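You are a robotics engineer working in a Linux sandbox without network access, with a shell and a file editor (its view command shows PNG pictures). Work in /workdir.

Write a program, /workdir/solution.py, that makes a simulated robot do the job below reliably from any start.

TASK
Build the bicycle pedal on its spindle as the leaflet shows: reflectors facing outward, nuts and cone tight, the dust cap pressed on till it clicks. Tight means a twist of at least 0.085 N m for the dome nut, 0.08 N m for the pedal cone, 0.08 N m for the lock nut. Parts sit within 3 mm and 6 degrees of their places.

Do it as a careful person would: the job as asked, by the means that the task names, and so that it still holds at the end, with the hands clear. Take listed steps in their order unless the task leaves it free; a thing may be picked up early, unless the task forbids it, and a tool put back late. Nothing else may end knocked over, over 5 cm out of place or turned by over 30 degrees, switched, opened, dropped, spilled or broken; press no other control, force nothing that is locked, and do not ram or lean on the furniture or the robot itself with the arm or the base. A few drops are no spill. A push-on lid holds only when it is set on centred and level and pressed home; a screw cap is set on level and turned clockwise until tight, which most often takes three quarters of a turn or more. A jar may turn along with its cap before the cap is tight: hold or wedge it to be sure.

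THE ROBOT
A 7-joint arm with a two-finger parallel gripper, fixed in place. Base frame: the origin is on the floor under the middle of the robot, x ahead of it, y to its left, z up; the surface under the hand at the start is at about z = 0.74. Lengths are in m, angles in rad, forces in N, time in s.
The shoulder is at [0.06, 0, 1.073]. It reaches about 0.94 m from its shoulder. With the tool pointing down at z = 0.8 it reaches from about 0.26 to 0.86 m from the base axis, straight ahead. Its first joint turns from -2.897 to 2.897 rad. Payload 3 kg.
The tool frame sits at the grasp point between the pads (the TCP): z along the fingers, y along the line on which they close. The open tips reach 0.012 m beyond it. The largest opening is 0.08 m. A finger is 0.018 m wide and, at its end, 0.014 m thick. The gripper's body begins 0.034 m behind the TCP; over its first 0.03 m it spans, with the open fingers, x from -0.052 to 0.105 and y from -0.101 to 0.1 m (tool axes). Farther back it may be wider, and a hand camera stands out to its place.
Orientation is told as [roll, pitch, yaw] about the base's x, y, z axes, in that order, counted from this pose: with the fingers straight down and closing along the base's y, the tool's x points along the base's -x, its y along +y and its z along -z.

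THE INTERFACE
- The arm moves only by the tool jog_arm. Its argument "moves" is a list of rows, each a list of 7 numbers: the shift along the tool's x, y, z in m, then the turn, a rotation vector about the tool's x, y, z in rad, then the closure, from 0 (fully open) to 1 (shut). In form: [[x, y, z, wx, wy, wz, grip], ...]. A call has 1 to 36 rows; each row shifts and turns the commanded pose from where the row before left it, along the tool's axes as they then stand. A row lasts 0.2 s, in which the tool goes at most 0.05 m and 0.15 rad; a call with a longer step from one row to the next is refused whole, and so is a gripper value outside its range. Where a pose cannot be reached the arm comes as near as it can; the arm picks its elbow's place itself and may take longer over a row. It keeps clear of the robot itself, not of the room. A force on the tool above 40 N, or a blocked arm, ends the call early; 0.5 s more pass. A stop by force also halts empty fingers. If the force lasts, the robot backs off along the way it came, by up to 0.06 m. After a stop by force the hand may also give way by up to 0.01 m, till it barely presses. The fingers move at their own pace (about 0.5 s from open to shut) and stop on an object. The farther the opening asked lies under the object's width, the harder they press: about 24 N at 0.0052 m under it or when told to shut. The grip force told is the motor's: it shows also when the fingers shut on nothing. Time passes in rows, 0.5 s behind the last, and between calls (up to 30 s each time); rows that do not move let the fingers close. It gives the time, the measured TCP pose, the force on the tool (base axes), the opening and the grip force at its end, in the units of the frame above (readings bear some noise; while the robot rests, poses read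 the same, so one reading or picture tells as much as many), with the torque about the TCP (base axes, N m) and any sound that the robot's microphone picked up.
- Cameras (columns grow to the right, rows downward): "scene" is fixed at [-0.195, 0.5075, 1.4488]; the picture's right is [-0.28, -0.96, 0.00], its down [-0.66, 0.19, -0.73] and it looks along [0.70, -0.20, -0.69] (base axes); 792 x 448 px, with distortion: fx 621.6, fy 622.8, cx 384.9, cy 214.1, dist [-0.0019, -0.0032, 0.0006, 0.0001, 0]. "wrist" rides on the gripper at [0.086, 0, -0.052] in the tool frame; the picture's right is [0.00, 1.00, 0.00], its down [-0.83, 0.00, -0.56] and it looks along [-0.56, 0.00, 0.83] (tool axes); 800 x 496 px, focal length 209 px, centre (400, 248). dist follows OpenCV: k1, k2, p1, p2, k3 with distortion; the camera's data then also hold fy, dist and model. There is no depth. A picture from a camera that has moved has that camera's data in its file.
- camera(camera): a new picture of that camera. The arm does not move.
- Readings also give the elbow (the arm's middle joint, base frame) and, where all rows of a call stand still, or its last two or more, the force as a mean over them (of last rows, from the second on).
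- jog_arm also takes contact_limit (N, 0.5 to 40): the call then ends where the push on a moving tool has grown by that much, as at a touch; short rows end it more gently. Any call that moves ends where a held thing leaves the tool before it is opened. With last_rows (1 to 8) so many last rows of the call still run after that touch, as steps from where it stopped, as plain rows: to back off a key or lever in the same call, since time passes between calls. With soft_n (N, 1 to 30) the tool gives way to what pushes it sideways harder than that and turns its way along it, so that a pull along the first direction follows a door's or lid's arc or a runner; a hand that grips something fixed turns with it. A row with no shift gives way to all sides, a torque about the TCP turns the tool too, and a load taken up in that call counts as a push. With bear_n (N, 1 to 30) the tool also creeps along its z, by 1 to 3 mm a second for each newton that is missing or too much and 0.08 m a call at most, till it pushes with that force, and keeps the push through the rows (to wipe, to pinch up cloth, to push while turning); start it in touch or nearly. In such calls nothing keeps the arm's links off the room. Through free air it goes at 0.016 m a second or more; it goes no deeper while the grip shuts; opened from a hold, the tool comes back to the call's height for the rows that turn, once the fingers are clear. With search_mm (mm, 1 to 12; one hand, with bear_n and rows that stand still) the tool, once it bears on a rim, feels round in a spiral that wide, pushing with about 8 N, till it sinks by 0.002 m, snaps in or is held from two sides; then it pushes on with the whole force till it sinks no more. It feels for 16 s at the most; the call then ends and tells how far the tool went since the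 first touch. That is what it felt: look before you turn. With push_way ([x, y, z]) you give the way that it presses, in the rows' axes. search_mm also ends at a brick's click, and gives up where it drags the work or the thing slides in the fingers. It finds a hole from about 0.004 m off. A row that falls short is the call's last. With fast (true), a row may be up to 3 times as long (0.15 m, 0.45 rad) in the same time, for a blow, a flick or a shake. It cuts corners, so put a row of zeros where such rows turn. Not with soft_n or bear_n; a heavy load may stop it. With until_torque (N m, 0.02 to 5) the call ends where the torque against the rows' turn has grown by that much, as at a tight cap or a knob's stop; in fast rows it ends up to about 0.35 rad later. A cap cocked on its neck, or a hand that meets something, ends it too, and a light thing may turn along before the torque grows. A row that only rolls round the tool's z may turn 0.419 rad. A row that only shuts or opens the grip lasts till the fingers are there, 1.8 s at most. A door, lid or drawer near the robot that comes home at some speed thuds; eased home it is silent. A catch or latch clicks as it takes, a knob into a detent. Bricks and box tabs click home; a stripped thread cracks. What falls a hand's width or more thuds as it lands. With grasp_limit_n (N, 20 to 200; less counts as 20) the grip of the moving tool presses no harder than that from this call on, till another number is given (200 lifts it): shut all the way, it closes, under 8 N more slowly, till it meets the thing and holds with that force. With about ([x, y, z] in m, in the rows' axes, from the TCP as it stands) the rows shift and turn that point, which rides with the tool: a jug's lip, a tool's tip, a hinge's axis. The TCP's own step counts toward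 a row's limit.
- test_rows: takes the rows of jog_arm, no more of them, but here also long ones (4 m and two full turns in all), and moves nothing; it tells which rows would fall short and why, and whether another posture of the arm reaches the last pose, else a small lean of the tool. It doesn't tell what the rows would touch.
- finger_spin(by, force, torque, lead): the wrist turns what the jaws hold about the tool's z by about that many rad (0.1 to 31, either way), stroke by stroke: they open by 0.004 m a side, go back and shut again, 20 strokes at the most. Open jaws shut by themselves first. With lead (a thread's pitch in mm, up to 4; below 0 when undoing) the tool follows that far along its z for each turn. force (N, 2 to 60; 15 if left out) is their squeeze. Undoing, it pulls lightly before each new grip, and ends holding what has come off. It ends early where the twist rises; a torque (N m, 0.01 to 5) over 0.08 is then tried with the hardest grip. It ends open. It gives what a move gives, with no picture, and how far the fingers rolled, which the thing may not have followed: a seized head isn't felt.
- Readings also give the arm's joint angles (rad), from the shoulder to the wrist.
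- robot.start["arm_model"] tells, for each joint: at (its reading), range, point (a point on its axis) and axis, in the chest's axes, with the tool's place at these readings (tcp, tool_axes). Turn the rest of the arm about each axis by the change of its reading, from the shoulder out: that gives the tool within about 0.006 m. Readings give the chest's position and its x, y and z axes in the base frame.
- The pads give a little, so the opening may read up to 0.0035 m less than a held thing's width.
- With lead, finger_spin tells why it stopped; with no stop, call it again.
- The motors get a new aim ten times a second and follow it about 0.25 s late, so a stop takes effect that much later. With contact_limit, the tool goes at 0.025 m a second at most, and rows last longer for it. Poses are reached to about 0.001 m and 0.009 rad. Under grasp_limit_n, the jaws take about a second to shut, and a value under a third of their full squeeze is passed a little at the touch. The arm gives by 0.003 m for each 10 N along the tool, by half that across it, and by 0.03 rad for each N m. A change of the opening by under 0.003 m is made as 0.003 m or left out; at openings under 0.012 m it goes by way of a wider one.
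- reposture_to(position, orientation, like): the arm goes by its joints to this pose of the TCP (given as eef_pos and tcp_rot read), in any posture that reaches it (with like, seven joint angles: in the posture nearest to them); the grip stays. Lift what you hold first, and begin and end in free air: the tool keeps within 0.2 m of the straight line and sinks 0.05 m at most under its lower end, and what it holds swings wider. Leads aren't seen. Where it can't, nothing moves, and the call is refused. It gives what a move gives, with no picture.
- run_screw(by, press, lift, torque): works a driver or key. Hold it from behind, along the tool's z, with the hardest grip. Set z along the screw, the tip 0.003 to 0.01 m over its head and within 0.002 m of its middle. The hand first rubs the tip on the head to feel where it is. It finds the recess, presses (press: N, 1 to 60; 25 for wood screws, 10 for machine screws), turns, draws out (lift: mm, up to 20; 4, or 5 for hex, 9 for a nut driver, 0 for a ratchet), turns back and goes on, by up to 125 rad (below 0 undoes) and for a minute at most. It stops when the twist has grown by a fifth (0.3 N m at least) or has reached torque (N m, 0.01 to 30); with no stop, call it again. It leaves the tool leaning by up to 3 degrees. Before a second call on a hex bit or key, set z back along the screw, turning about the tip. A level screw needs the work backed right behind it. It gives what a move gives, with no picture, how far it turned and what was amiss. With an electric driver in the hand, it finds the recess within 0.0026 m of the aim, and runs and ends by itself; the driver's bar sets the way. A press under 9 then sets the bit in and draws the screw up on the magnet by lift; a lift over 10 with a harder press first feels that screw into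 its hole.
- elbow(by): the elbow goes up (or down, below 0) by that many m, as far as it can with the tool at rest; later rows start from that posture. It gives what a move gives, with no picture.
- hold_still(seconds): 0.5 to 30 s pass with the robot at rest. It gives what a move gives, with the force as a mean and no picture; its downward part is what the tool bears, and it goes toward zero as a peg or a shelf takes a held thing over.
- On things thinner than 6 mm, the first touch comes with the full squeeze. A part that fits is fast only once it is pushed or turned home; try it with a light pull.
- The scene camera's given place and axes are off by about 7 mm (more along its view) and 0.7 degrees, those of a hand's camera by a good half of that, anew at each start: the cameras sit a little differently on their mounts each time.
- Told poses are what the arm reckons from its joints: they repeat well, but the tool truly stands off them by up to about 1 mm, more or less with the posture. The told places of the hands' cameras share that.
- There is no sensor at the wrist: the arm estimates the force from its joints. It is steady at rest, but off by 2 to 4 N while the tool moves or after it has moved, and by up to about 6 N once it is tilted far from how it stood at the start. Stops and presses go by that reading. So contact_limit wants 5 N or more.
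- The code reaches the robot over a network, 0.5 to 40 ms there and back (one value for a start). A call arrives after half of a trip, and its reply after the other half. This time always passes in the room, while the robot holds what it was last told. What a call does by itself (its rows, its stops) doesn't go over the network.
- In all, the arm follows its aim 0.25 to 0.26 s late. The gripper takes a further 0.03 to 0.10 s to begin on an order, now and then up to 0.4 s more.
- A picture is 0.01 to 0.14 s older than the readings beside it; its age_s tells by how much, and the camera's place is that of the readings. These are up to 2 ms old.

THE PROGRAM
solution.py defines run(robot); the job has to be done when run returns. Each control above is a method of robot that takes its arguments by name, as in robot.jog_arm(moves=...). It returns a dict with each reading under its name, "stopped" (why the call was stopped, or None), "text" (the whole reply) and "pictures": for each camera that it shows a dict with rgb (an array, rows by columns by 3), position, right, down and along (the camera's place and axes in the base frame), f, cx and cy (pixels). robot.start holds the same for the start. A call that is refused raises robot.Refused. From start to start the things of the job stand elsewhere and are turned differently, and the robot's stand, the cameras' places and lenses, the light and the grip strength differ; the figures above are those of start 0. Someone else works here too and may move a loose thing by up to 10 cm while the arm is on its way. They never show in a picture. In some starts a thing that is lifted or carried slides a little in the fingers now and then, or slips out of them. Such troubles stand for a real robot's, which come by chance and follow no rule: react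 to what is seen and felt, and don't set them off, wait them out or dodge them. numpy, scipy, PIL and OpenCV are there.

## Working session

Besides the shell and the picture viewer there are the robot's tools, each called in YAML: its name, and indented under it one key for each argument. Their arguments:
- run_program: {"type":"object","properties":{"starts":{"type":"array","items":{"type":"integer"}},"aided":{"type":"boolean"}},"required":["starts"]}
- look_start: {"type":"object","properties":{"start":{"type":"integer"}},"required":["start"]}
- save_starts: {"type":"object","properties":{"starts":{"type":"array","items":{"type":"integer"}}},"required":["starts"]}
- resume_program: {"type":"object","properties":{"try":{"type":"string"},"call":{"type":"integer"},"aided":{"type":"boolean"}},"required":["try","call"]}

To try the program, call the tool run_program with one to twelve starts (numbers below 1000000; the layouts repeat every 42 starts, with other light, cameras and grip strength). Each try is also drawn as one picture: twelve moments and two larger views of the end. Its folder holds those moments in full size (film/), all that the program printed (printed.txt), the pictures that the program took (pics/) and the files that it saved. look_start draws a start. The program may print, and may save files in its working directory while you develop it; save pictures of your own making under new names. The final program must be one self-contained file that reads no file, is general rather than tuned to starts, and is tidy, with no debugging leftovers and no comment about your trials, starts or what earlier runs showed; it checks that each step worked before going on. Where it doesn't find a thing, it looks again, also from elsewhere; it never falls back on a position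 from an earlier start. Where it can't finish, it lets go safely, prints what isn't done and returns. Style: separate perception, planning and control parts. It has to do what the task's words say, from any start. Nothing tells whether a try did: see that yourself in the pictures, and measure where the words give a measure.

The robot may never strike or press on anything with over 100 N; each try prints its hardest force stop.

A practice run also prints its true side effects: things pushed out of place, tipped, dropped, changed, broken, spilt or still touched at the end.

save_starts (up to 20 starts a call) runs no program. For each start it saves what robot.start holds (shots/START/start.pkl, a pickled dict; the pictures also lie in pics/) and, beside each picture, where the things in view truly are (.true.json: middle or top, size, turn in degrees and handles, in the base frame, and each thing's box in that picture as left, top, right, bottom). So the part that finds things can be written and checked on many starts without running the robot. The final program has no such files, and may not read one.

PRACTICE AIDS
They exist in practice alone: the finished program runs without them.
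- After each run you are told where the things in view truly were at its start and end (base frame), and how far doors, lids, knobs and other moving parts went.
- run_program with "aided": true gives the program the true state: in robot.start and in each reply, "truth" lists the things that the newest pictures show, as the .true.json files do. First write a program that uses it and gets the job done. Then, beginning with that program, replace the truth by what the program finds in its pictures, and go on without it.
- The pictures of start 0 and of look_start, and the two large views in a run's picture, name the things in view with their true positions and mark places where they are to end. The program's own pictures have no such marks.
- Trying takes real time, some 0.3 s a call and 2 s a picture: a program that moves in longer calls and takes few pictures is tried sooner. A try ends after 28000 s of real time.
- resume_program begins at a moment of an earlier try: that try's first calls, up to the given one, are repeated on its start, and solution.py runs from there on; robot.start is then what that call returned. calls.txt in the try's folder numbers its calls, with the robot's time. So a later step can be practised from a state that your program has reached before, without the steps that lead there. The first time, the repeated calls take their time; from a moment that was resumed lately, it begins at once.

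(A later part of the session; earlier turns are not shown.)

```bash
cd /workdir; ls; cat mk.sh mkfinal.sh; wc -l src/*.py
```

```text
__pycache__
body.py
dev.py
exp8.py
explib.py
geo.py
lg.sh
log.txt
mk.sh
mkfinal.sh
mont.py
pics
runs
shots
solution.py
src
src_032
src_033
src_034
src_035
src_036
src_037
src_042
src_043
src_045
src_tmp
start0
sv.py
tmp
vw.py
cat src/*.py dev.py > solution.py
cat src/*.py | grep -v '#D$' > solution.py
python3 - <<'P'
import ast,re,builtins
s=open('/workdir/solution.py').read(); t=ast.parse(s)
used={n.id for n in ast.walk(t) if isinstance(n,ast.Name) and isinstance(n.ctx,ast.Load)}|{n.attr for n in ast.walk(t) if isinstance(n,ast.Attribute) and isinstance(n.ctx,ast.Load)}
defs={n.name for n in ast.walk(t) if isinstance(n,(ast.FunctionDef,ast.ClassDef))}|{n.id for n in ast.walk(t) if isinstance(n,ast.Name) and isinstance(n.ctx,ast.Store)}|{(a.asname or a.name) for n in ast.walk(t) if isinstance(n,(ast.Import,ast.ImportFrom)) for a in n.names}
args={a.arg for n in ast.walk(t) if isinstance(n,ast.arguments) for a in n.args+n.kwonlyargs+[x for x in (n.vararg,n.kwarg) if x]}|{n.name for n in ast.walk(t) if isinstance(n,ast.ExceptHandler)}
print('unused',sorted(defs-used)); print('undefined',sorted({n.id for n in ast.walk(t) if isinstance(n,ast.Name) and isinstance(n.ctx,ast.Load)}-defs-args-set(dir(builtins))))
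L=s.split('\n'); print(len(L),'lines; long:',[(i+1,len(l)) for i,l in enumerate(L) if len(l)>120])
P
   355 src/a_geometry.py
   100 src/a_kit.py
   181 src/b_fitting.py
   502 src/c_search.py
   456 src/d_planning.py
   173 src/e_arm.py
   448 src/f_workshop.py
   361 src/g_job.py
  2576 total
```

```bash
cd /workdir; sh mkfinal.sh; time python3 tmp/dry.py src "range(42)" 2>&1 | tail -50
```

```text
unused ['_', '__init__', '__str__', 'run']
undefined []
2536 lines; long: []
0 3 ('dome nut', 2.3, -0.8, 0, None) 
1 6 
2 3 ('tread', 1.2, -37.2, 55, 224) ('lock nut', 3.1, -0.8, 35, 169) 
3 1 
4 3 
5 1 
6 1 
7 2 
8 0 
9 0 
10 3 
11 5 ('lock nut', 4.1, -0.8, 20, 209) 
12 1 
13 2 
14 2 
15 2 
16 3 ('lock nut', 2.5, -0.8, 20, 121) 
17 1 
18 1 
19 3 
20 1 
21 1 
22 3 
23 3 ('dome nut', 4.3, -0.8, 0, 170) ('dome nut', 3.6, -0.8, 0, 314) 
24 1 
25 2 
26 1 ('dome nut', 3.2, -0.8, 0, 300) 
27 4 
28 3 
29 3 
30 3 
31 0 
32 1 
33 3 ('tread', 39.1, -48.0, 0, 80) 
34 1 
35 2 ('lock nut', 4.7, -0.8, 5, 135) 
36 4 
37 3 ('lock nut', 2.9, -0.8, 20, 174) 
38 1 
39 2 
40 2 
41 2 
moves 89 edge [ 80. 146. 158. 208.]
real	4m31.773s
user	4m29.039s
sys	0m2.028s
```

```bash
cd /workdir; cat src/a_kit.py src/g_job.py
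```

```text
def resting(shape, *turns):
    """The poses of a shape that is turned in each of these ways and set on the ground."""
    poses = []
    for pose in turns:
        points = carry(pose, shape.skeleton)
        poses.append(shift(*-carry(pose, [0, 0, shape.middle[2]])[:2], -points[:, 2].min()) @ pose)
    return (np.eye(4), *poses)


def lying(*spins, tip=pi / 2):
    return [turn(y=tip) @ turn(z=spin) for spin in spins]


def hollow_end(inner, outer):
    """Pairs of points on the foot of a round part: one in its hollow, one on the rim."""
    return np.stack([np.c_[polygon(radius, 12), np.zeros(12)] for radius in (inner, outer)], 1)


def tread_slot():
    """Pairs of points on a tread: one in the mouth of its slot, one on the face beside that."""
    front = [[[15, 2.5 * side, z], [15, 8.8 * side, z]] for side in SIDES for z in (15, 30, 45, 61, 63, 65)]
    return np.array(front + [[[9.7, y, 68], [5, y, 68]] for y in (-7, -5, -3, 3, 5, 7)])


def reflector_flanges():
    """Pairs of points on a reflector's front: one on a flange, which looks darker, and one on the lens beside it."""
    return np.array([[[1.4, 6.5 * side, z], [4.8, 2.5 * side, z]] for side in SIDES for z in range(18, 47, 7)])


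ALL_ROUND, QUARTERS = tuple(np.arange(24) * pi / 12), tuple(np.arange(4) * pi / 2)


@dataclass(frozen=True, eq=False)
class Kind:
    """A kind of part, and how the hand holds it. Headings are the hand's, counted from the part's x."""
    name: str
    shape: Shape
    colour: str
    period: float               # turn about its bore after which it looks the same; 0 if it is round
    bore: float                 # radius of the hole or hollow in its top
    width: float                # between the jaws
    grip_height: float          # of the TCP over its foot, when it is fitted
    headings: tuple             # with which it can be fitted
    rests: tuple                # ways in which it can rest on the table, upright first
    slant: float = 0.0          # how far the hand may lean when it is fitted
    steadiness: float = 0.03    # tilt from which it rights itself when it is let go
    spare_grips: tuple = ()     # headings and widths with which it can be moved, but not fitted
    two_ended: bool = False     # it looks much the same upside down, but has to be fitted the right way up
    reversible: bool = False    # it looks just the same upside down
    hollows: np.ndarray = ()    # pairs of points whose contrast tells its ends and sides apart

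    @property
    def grips(self):
        return [(heading, self.width) for heading in self.headings] + list(self.spare_grips)

    @property
    def tall(self):
        return self.grip_height > 40


RACE_KIND = Kind("ball race", RACE, "speckled", 0, 5, 18.6, 12.3, ALL_ROUND, resting(RACE, *lying(0)), slant=0.15,
                 steadiness=0.5, reversible=True)
FRAME_KIND = Kind("frame", FRAME, "steel", pi, 10, 24, 80, tuple(np.radians([-15, 15, 165, 195])),
                  resting(FRAME, *lying(pi / 2 - 0.09, pi / 2 + 0.09, tip=1.614), turn(y=pi)), steadiness=0.08,
                  spare_grips=(*((heading + pi / 4, 24) for heading in QUARTERS), (pi / 2, 61), (-pi / 2, 61)))
TREAD_KIND = Kind("tread", TREAD, "black", 2 * pi, 0, 24, 70, (pi, 0), resting(TREAD, *lying(0)), steadiness=0.08,
                  spare_grips=tuple((a, 24 * abs(np.cos(a)) + 27 * abs(np.sin(a))) for a in ALL_ROUND),
                  two_ended=True, hollows=tread_slot())
REFLECTOR_KIND = Kind("reflector", REFLECTOR, "orange", 2 * pi, 0, 15.8, 59, (pi, 0),
                      resting(REFLECTOR, *lying(0, pi / 2)), slant=0.1, spare_grips=((pi / 2, 6.2), (-pi / 2, 6.2)),
                      reversible=True, hollows=reflector_flanges())
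PLATE_KIND = Kind("end plate", PLATE, "steel", pi, 13, 31, 8, (0, pi), resting(PLATE), slant=0.1, reversible=True)
DOME_KIND = Kind("dome nut", DOME, "brass", 0, 0, 14, 12.8, ALL_ROUND, resting(DOME, *lying(0)), steadiness=0.35,
                 two_ended=True)
CONE_KIND = Kind("cone", CONE, "dark steel", 0, 0, 20, 12.8, ALL_ROUND, resting(CONE, *lying(0)), steadiness=0.35,
                 two_ended=True)
LOCK_NUT_KIND = Kind("lock nut", LOCK_NUT, "steel", pi / 3, 4.8, 14, 12.8, ALL_ROUND[::4],
                     resting(LOCK_NUT, *lying(pi / 6)), steadiness=0.5, reversible=True,
                     spare_grips=tuple((a, 16) for a in ALL_ROUND))
CAP_KIND = Kind("dust cap", CAP, "black", 0, 0, 30, 32, ALL_ROUND, resting(CAP, *lying(0)), steadiness=0.3,
                two_ended=True, hollows=hollow_end(9, 13.5))

LOOSE_KINDS = (FRAME_KIND, TREAD_KIND, TREAD_KIND, CAP_KIND, CONE_KIND, DOME_KIND, DOME_KIND, LOCK_NUT_KIND)
TRAY_PLACES = ((RACE_KIND, upright(91.5, 1.5, 20)), (RACE_KIND, upright(84.5, 64.5, 20)),
               (REFLECTOR_KIND, upright(13, 64.5, 10)), (REFLECTOR_KIND, upright(-33, 64.5, 10, pi)),
               (PLATE_KIND, upright(0, 0, 22)))


@dataclass(eq=False)
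class Part:
    kind: Kind
    pose: np.ndarray                        # as last known
    place: np.ndarray = None                # where it comes in the tray, if it does
    stowed: bool = False                    # it is at that place
    lost: bool = False
    fitted: bool = False
    missed_at: tuple = ()                   # places where it was looked for in vain
    use_cost: Callable = lambda hold: 0     # how ill a hold suits its fitting


# ======================================================================================
# The leaflet's steps
# ======================================================================================

STROKE = pi / 3
ALONG = (0, pi)
FRAME_Z, TREAD_Z, PLATE_Z = 38.5, 3.1, 71.0


@dataclass(eq=False)
class Step:
    name: str
    kind: Kind
    seat: np.ndarray        # where the part belongs, counted from its carrier
    carrier: "Step"         # the step whose part takes it; None for the stand
    entry: float            # how far over its seat the part first meets the spindle, a rod or the slot
    stop: float             # how far over its seat it is let go, or meets its thread
    headings: tuple = ()    # for a part that is round or a nut: those of the hand that keep clear of the rest
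    pitch: float = 0.0      # of its thread
    twist: float = 0.0      # N m to which it is tightened
    part: Part = None
    attempts: int = 0
    fast: bool = False      # the nut has been tightened, or the cap pressed home


def leaflet_steps():
    sides, turning = (turn(), turn(z=pi)), tuple(heading + STROKE / 2 for heading in ALONG)
    frame = Step("frame", FRAME_KIND, shift(z=FRAME_Z), None, 104.5, 0)
    treads = [Step("tread", TREAD_KIND, side @ shift(ROD_X, 0, TREAD_Z), frame, 80, 0) for side in sides]
    return [
        Step("lower ball race", RACE_KIND, shift(z=36.5), None, 106.5, 75.5, ALL_ROUND),
        frame,
        *treads,
        *(Step("reflector", REFLECTOR_KIND, shift(9.7, 0, 8), tread, 60, 19) for tread in treads),
        Step("end plate", PLATE_KIND, shift(z=PLATE_Z), frame, 33.5, 0),
        *(Step("dome nut", DOME_KIND, side @ shift(ROD_X, 0, PLATE_Z + 4), frame, 8, 5.5, turning, 0.8, 0.1)
          for side in sides),
        Step("upper ball race", RACE_KIND, shift(z=117.8), None, 25.2, 5, (-0.4, 0, 0.4, pi - 0.4, pi, pi + 0.4)),
        Step("cone", CONE_KIND, shift(z=123.1), None, 20, 4.5, turning, 1.0, 0.12),
        Step("lock nut", LOCK_NUT_KIND, shift(z=133.1), None, 10, 7, ALL_ROUND, 1.0, 0.15),
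        Step("dust cap", CAP_KIND, shift(z=75.4), frame, 35, 3.5, ALL_ROUND),
    ]


class Assembly:
    """Builds the pedal."""

    def __init__(self, shop):
        self.shop, self.arm = shop, shop.arm
        self.to_do, self.done = leaflet_steps(), []

    @property
    def frame(self):
        return next(part for part in self.shop.parts if part.kind is FRAME_KIND)

    @property
    def treads(self):
        return [step for step in self.done if step.kind is TREAD_KIND]

    def seat_of(self, step):
        return (self.shop.stand if step.carrier is None else step.carrier.part.pose) @ step.seat

    def best_seat(self, step, hold):
        """Of a part's equivalent poses in its seat, the one that suits the arm best with this hold; and its cost."""
        seat, options = self.seat_of(step), []
        if step.headings:
            spins = np.array(step.headings) - heading_of(inv(hold))
        else:
            spins = np.arange(0, 2 * pi - 0.01, step.kind.period)
        for spin in spins:
            tool = seat @ turn(z=spin) @ inv(hold)
            tools = [tool, tool @ turn(z=STROKE)] if step.pitch else [tool]
            if all(reachable(tool, 0) for tool in tools):
                options.append((max(map(twist_cost, tools)), seat @ turn(z=spin)))
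        return min(options, key=lambda option: option[0], default=(np.inf, None))[::-1]

    # ---- Checking ----

    def inspect(self, count=2):
        """Views of the pedal from that many sides. The frame has some play, and what it carries goes with it."""
        shop, tools = self.shop, []
        hang = max([0] + [highest(shape, hold) for shape, hold in shop.load()])
        for heading in np.arange(12) * pi / 6:
            tool = drawn_in(shop.stand @ tool_pose((0, 0, max(172, 160 + hang)), heading) @ shift(x=-15))
            if reachable(tool) and heading % pi > 0.1 and (count > 2 or heading % (pi / 2) > 0.1):
                tools.append(tool)
        tools.sort(key=twist_of)
        now = twist_of(self.arm.aim)
        spans = [tools[first:first + 3 * count - 2:3] for first in range(len(tools))]
        spans = [span for span in spans if len(span) == max(map(len, spans))]
        chosen = min((way for span in spans for way in (span, span[::-1])), key=lambda way: abs(twist_of(way[0]) - now))
        views = [shop.look_from(tool) for tool in chosen]
        for top in [step for step in self.done if step.kind in (FRAME_KIND, PLATE_KIND)][-1:]:
            over = top.seat if top.carrier else np.eye(4)
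            pose = fit_pose(top.kind.shape, self.frame.pose @ over, views, FRAME_PLAY, FINE, shop.screens(top.part))
            self.carry_along(self.frame, pose @ inv(over))
            note(' frame', ps(inv(self.shop.stand) @ self.frame.pose))  #D
        for step in self.treads:
            self.measure(step, views)
        return views

    def carry_along(self, part, pose):
        """Gives a part on the pedal a new pose, and those that it carries with it."""
        for step in self.done:
            if step.carrier and step.carrier.part is part:
                self.carry_along(step.part, pose @ inv(part.pose) @ step.part.pose)
        part.pose = pose

    def measure(self, step, views):
        """Takes the pose of a part on the pedal anew. Returns whether it is seen there."""
        part, seat = step.part, self.seat_of(step)
        pose, score = fit_seated(part.kind, seat, views, self.shop.screens(part))
        note(' seen', step.name, ps(inv(seat) @ pose), '%.2f' % score)  #D
        if score > SEATED:
            self.carry_along(part, pose)
        return score > SEATED

    def offset(self, step):
        return inv(self.seat_of(step)) @ step.part.pose

    def review(self, step):
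        """Looks at the pedal. Returns whether the step's part is on it; if it should be but is not, it is lost."""
        shop, part = self.shop, step.part
        views = self.inspect(3 if step.kind in (FRAME_KIND, TREAD_KIND) else 2)
        if shop.held is part or norm((part.pose - shop.stand)[:2, 3]) > 50:
            return False
        part.lost = not (self.measure(step, views) or self.measure(step, self.inspect(4)))
        return not part.lost

    def is_home(self, step):
        """Pictures tell heights only roughly, so a part that stays where it is when worked on is given more leeway."""
        offset = self.offset(step)
        if (step.pitch or step.kind is CAP_KIND) and not step.fast:
            return False
        return norm(offset[:3, 3]) < min(1.1 + 0.5 * step.attempts, 2.8) and tilt_of(offset) < 0.07

    def askew(self, step):
        return abs(yaw_of(self.offset(step)))

    # ---- Fitting ----

    def line_up(self, goal):
        """Brings the held part to a pose, always by the same short way so that the joints' play repeats."""
        arm, hold = self.arm, self.shop.hold
        tool = goal @ inv(hold)
        run_in = carry(turn(z=bearing_of(goal[:3, 3])), [0, 2, 4])
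        for _ in range(4):
            arm.move(shift(*run_in) @ tool, tool, tool, sync=False)
            miss = (goal - arm.measured @ hold)[:2, 3]
            if norm(miss) < 0.2:
                break
            tool = shift(*miss) @ tool
        note('  line', miss.round(2))  #D
        return tool

    def lower(self, tool, seat, step):
        """Lowers the held part till its stop or till it sticks, slowly where it may; returns how far over its seat."""
        left = (self.arm.measured @ self.shop.hold - seat)[2, 3]
        while True:
            levels = [left]
            while levels[-1] > step.stop - 1:
                delicate = levels[-1] > step.entry - 5 or levels[-1] < step.stop + 9
                levels.append(levels[-1] - (1.2 if delicate else 3.5))
            self.arm.move(*(shift(z=level) @ tool for level in (*levels[1:-1], step.stop - 1)), contact_limit=7)
            before, left = left, (self.arm.measured @ self.shop.hold - seat)[2, 3]
            note('  lowered to', (self.arm.measured @ self.shop.hold - seat)[:3, 3].round(2), self.arm.force, bool(self.arm.reading['stopped']))  #D
            if left < step.stop + 1.2 or before - left < 1.2:
                return left

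    def insert(self, step):
        """Threads the held part on as far as its stop; where it sticks, it is lifted a little and tried aside."""
        shop = self.shop
        seat, left = self.best_seat(step, shop.hold)[0], step.entry
        if seat is None:
            shop.put_down()
            raise Setback(f"the {step.name} cannot be fitted as it was held")
        shop.travel(shift(z=step.entry + 10) @ seat @ inv(shop.hold))
        shop.check_hold()
        tag(step.name + ' hover')  #D
        for hop in hops(step.kind):
            rise = left + 1.5
            tool = shift(z=-rise) @ self.line_up(shift(z=rise) @ seat @ hop)
            if self.lower(tool, seat, step) > step.stop + 1.2:
                shop.check_hold()
            left = (self.arm.measured @ shop.hold - seat)[2, 3]
            if left < step.stop + 1.2:
                return
        raise Setback(f"the {step.name} sticks {left:.0f} mm over its seat")

    def feel_for_thread(self, step):
        """A nut that is upside down, which may not show, slides past the thread when it is pushed on."""
        arm, shop = self.arm, self.shop
        start = arm.aim
        arm.move(shift(z=2 - step.stop) @ start, shift(z=1 - step.stop) @ start, stride=1.2, contact_limit=7)
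        note('  felt', (arm.measured @ shop.hold - self.seat_of(step))[:3, 3].round(1), arm.force)  #D
        if (arm.measured @ shop.hold - self.seat_of(step))[2, 3] < 0.4 * step.stop:
            shop.hold, step.part.pose = overturned(step.kind, shop.hold), overturned(step.kind, step.part.pose)
            raise Setback(f"the {step.name} is upside down")
        arm.move(start, sync=False)

    def fit(self, step):
        """Puts the held part on the pedal and lets go of it; a nut is screwed down, and the cap pressed on."""
        step.fast = False
        self.insert(step)
        if step.kind is CAP_KIND:
            step.fast = self.arm.press(shift(z=-step.stop) @ self.arm.aim, 28)
        if step.kind in (CONE_KIND, LOCK_NUT_KIND):
            self.feel_for_thread(step)
        if step.pitch:
            self.arm.roll(STROKE)
        self.shop.release(8)
        if step.pitch:
            self.screw_down(step, step.stop)

    def hand_at(self, step, place):
        """A pose of the hand, fingers down, with the TCP at a place that is counted from the step's seat."""
        for grip in (tool_pose(place, heading) for heading in ALONG):
            seat = self.best_seat(step, inv(grip))[0]
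            if seat is not None:
                return seat @ grip
        raise Setback(f"the hand cannot get at the {step.name}")

    def approach(self, tool, gap):
        """Lowers the hand, opened that wide, to a pose on the pedal."""
        self.shop.rise(TABLE_Z + 172)
        self.arm.jaws(gap)
        self.shop.travel(shift(z=max(20, TABLE_Z + 172 - tool[2, 3])) @ tool)

    def screw_down(self, step, rise):
        """Runs a nut down from that far over its seat, the last turns with an eye on the twist, and tightens it."""
        arm, start = self.arm, self.hand_at(step, (0, 0, TIP + 2.3))
        arm.go(start)
        arm.strokes(round((rise / step.pitch - 2.3) * 2 * pi / STROKE), STROKE, start)
        stroke = partial(arm.spin, start, by=STROKE, lead=step.pitch)
        for _ in range(24):
            if stroke(torque=step.twist):
                stroke(torque=1.4 * step.twist)
                step.fast = stroke(torque=step.twist)
            if step.fast or arm.gap < step.kind.width + 3:
                return

    def square_up(self, step, lag):
        """Takes a tread by its outer end and turns it into line, and beyond that by the angle by which it lags.

        The frame goes along first, as far as its pegs let it.
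        """
        error = yaw_of(self.offset(step))
        play = wrap(yaw_of(self.frame.pose) - yaw_of(self.shop.stand), pi) + np.sign(error) * 0.04
        goal = self.frame.pose @ turn(z=-play) @ step.seat @ turn(z=-np.sign(error) * lag)
        grip = min((tool_pose((16, 0, 61.5), heading) for heading in ALONG),
                   key=lambda grip: (not reachable(goal @ grip, 0), twist_cost(goal @ grip)))
        start = self.seat_of(step) @ turn(z=error) @ grip
        self.approach(start, 44)
        self.arm.reach_down(start)
        self.arm.jaws(0)
        self.arm.move(goal @ grip, goal @ grip, sweep=0.03, sync=False)
        self.arm.jaws(36)

    def mend(self, step):
        """Works on a part that is on the pedal, but not home."""
        shop, kind = self.shop, step.kind
        rise = self.offset(step)[2, 3]
        note(' MEND', step.name, '%.1f' % rise)  #D
        if step.pitch:
            start = self.hand_at(step, (0, 0, TIP + 2.3))
            self.approach(start, kind.width + 8)
            self.arm.reach_down(start)
            if rise < 1:    # the twist of a nut that is tight already does not rise, so it is eased first
                self.arm.roll(STROKE)
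                self.arm.strokes(3, -STROKE, self.arm.aim)
            self.screw_down(step, min(rise, step.stop))
            step.fast |= rise < 1 and step.attempts > 2     # not even the hardest grip moves it
        elif kind in (CAP_KIND, REFLECTOR_KIND):
            top = self.hand_at(step, (4 * (kind is REFLECTOR_KIND), 0, kind.shape.skeleton[:, 2].max() + TIP))
            self.approach(shift(z=rise) @ top, 0)
            self.arm.go(shift(z=rise + 8) @ top)
            self.arm.press(top, 36 if kind is CAP_KIND else 6)
            step.fast = True
        else:
            tool = step.part.pose @ inv(self.seat_of(step)) @ self.hand_at(step, (0, 0, kind.grip_height))
            self.approach(tool, kind.width + 12)
            shop.grip(step.part, Grasp(tool, kind.width))
            self.fit(step)

    def attempt(self, step):
        """Takes a step up from whatever state the last attempt has left, and checks the outcome."""
        shop = self.shop
        step.attempts += 1
        on_pedal = step.attempts > 1 and self.review(step)
        if not (on_pedal and self.is_home(step)):
            if on_pedal:
                self.mend(step)
            else:
                shop.fetch(step.part)
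                self.fit(step)
            shop.rise(TABLE_Z + 172)
            if not (self.review(step) and self.is_home(step)):
                raise Setback(f"the {step.name} is not in its place")

    def straighten(self, last_chance):
        """The treads can turn on their rods while the other parts are fitted. The cap will be in the way of them."""
        count, tolerance, lag = (4, 0.04, 0.03) if last_chance else (2, 0.17, 0.0)
        if last_chance:
            self.inspect(count)
        for _ in range(8):
            worst = max(self.treads, key=self.askew, default=None)
            if worst is None or self.askew(worst) < tolerance:
                return
            note(' SQUARE %.1f lag %.1f' % (np.degrees(self.askew(worst)), np.degrees(lag)))  #D
            side = np.sign(yaw_of(self.offset(worst)))
            self.square_up(worst, lag)
            self.inspect(count)
            lag = np.clip(lag + side * yaw_of(self.offset(worst)), 0, 0.2)

    def choose_part(self, step):
        """Of the parts that are left for a step, the nearest of those that can be taken as they rest."""
        def trouble(part):
            return part.lost, not any(fitting_grasps(part, self.shop.room(part))), norm(part.pose[:2, 3])

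        parts = [part for part in self.shop.parts if part.kind is step.kind and not part.fitted]
        for part in parts:
            part.use_cost = lambda hold: max(self.best_seat(step, turn(z=slip) @ hold)[1] for slip in (-0.08, 0.08))
        return min(parts, key=trouble)

    def build(self):
        shop = self.shop
        while self.to_do:
            step = self.to_do[0]
            note('STEP', step.name)  #D
            shop.persist(partial(self.straighten, step.kind is CAP_KIND))
            step.part = self.choose_part(step)
            inject(self, step)  #D
            shop.persist(partial(self.attempt, step))
            step.part.fitted = True
            self.done.append(self.to_do.pop(0))

    def faults(self):
        return ([f"the {step.name} is not fitted" for step in self.to_do]
                + [f"a tread stands {np.degrees(self.askew(step)):.0f} degrees askew"
                   for step in self.treads if self.askew(step) > np.radians(6)])


def run(robot):
    robot = Spy(robot)  #D
    shop = Workshop(Arm(robot))
    robot.arm = shop.arm  #D
    assembly = Assembly(shop)
    try:
        shop.persist(shop.survey, 3)
        shop.clear_the_way()
        assembly.build()
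    except Exception as reason:     # whatever has gone wrong, the hand still has to let go safely
        print(f"Stopped: {reason}.")
        import traceback; note('EXC', traceback.format_exc())  #D
    finally:  #D
        dump()  #D
    shop.withdraw()
    faults = assembly.faults()
    print(f"Not done: {'; '.join(faults)}." if faults else "The pedal is built.")
```

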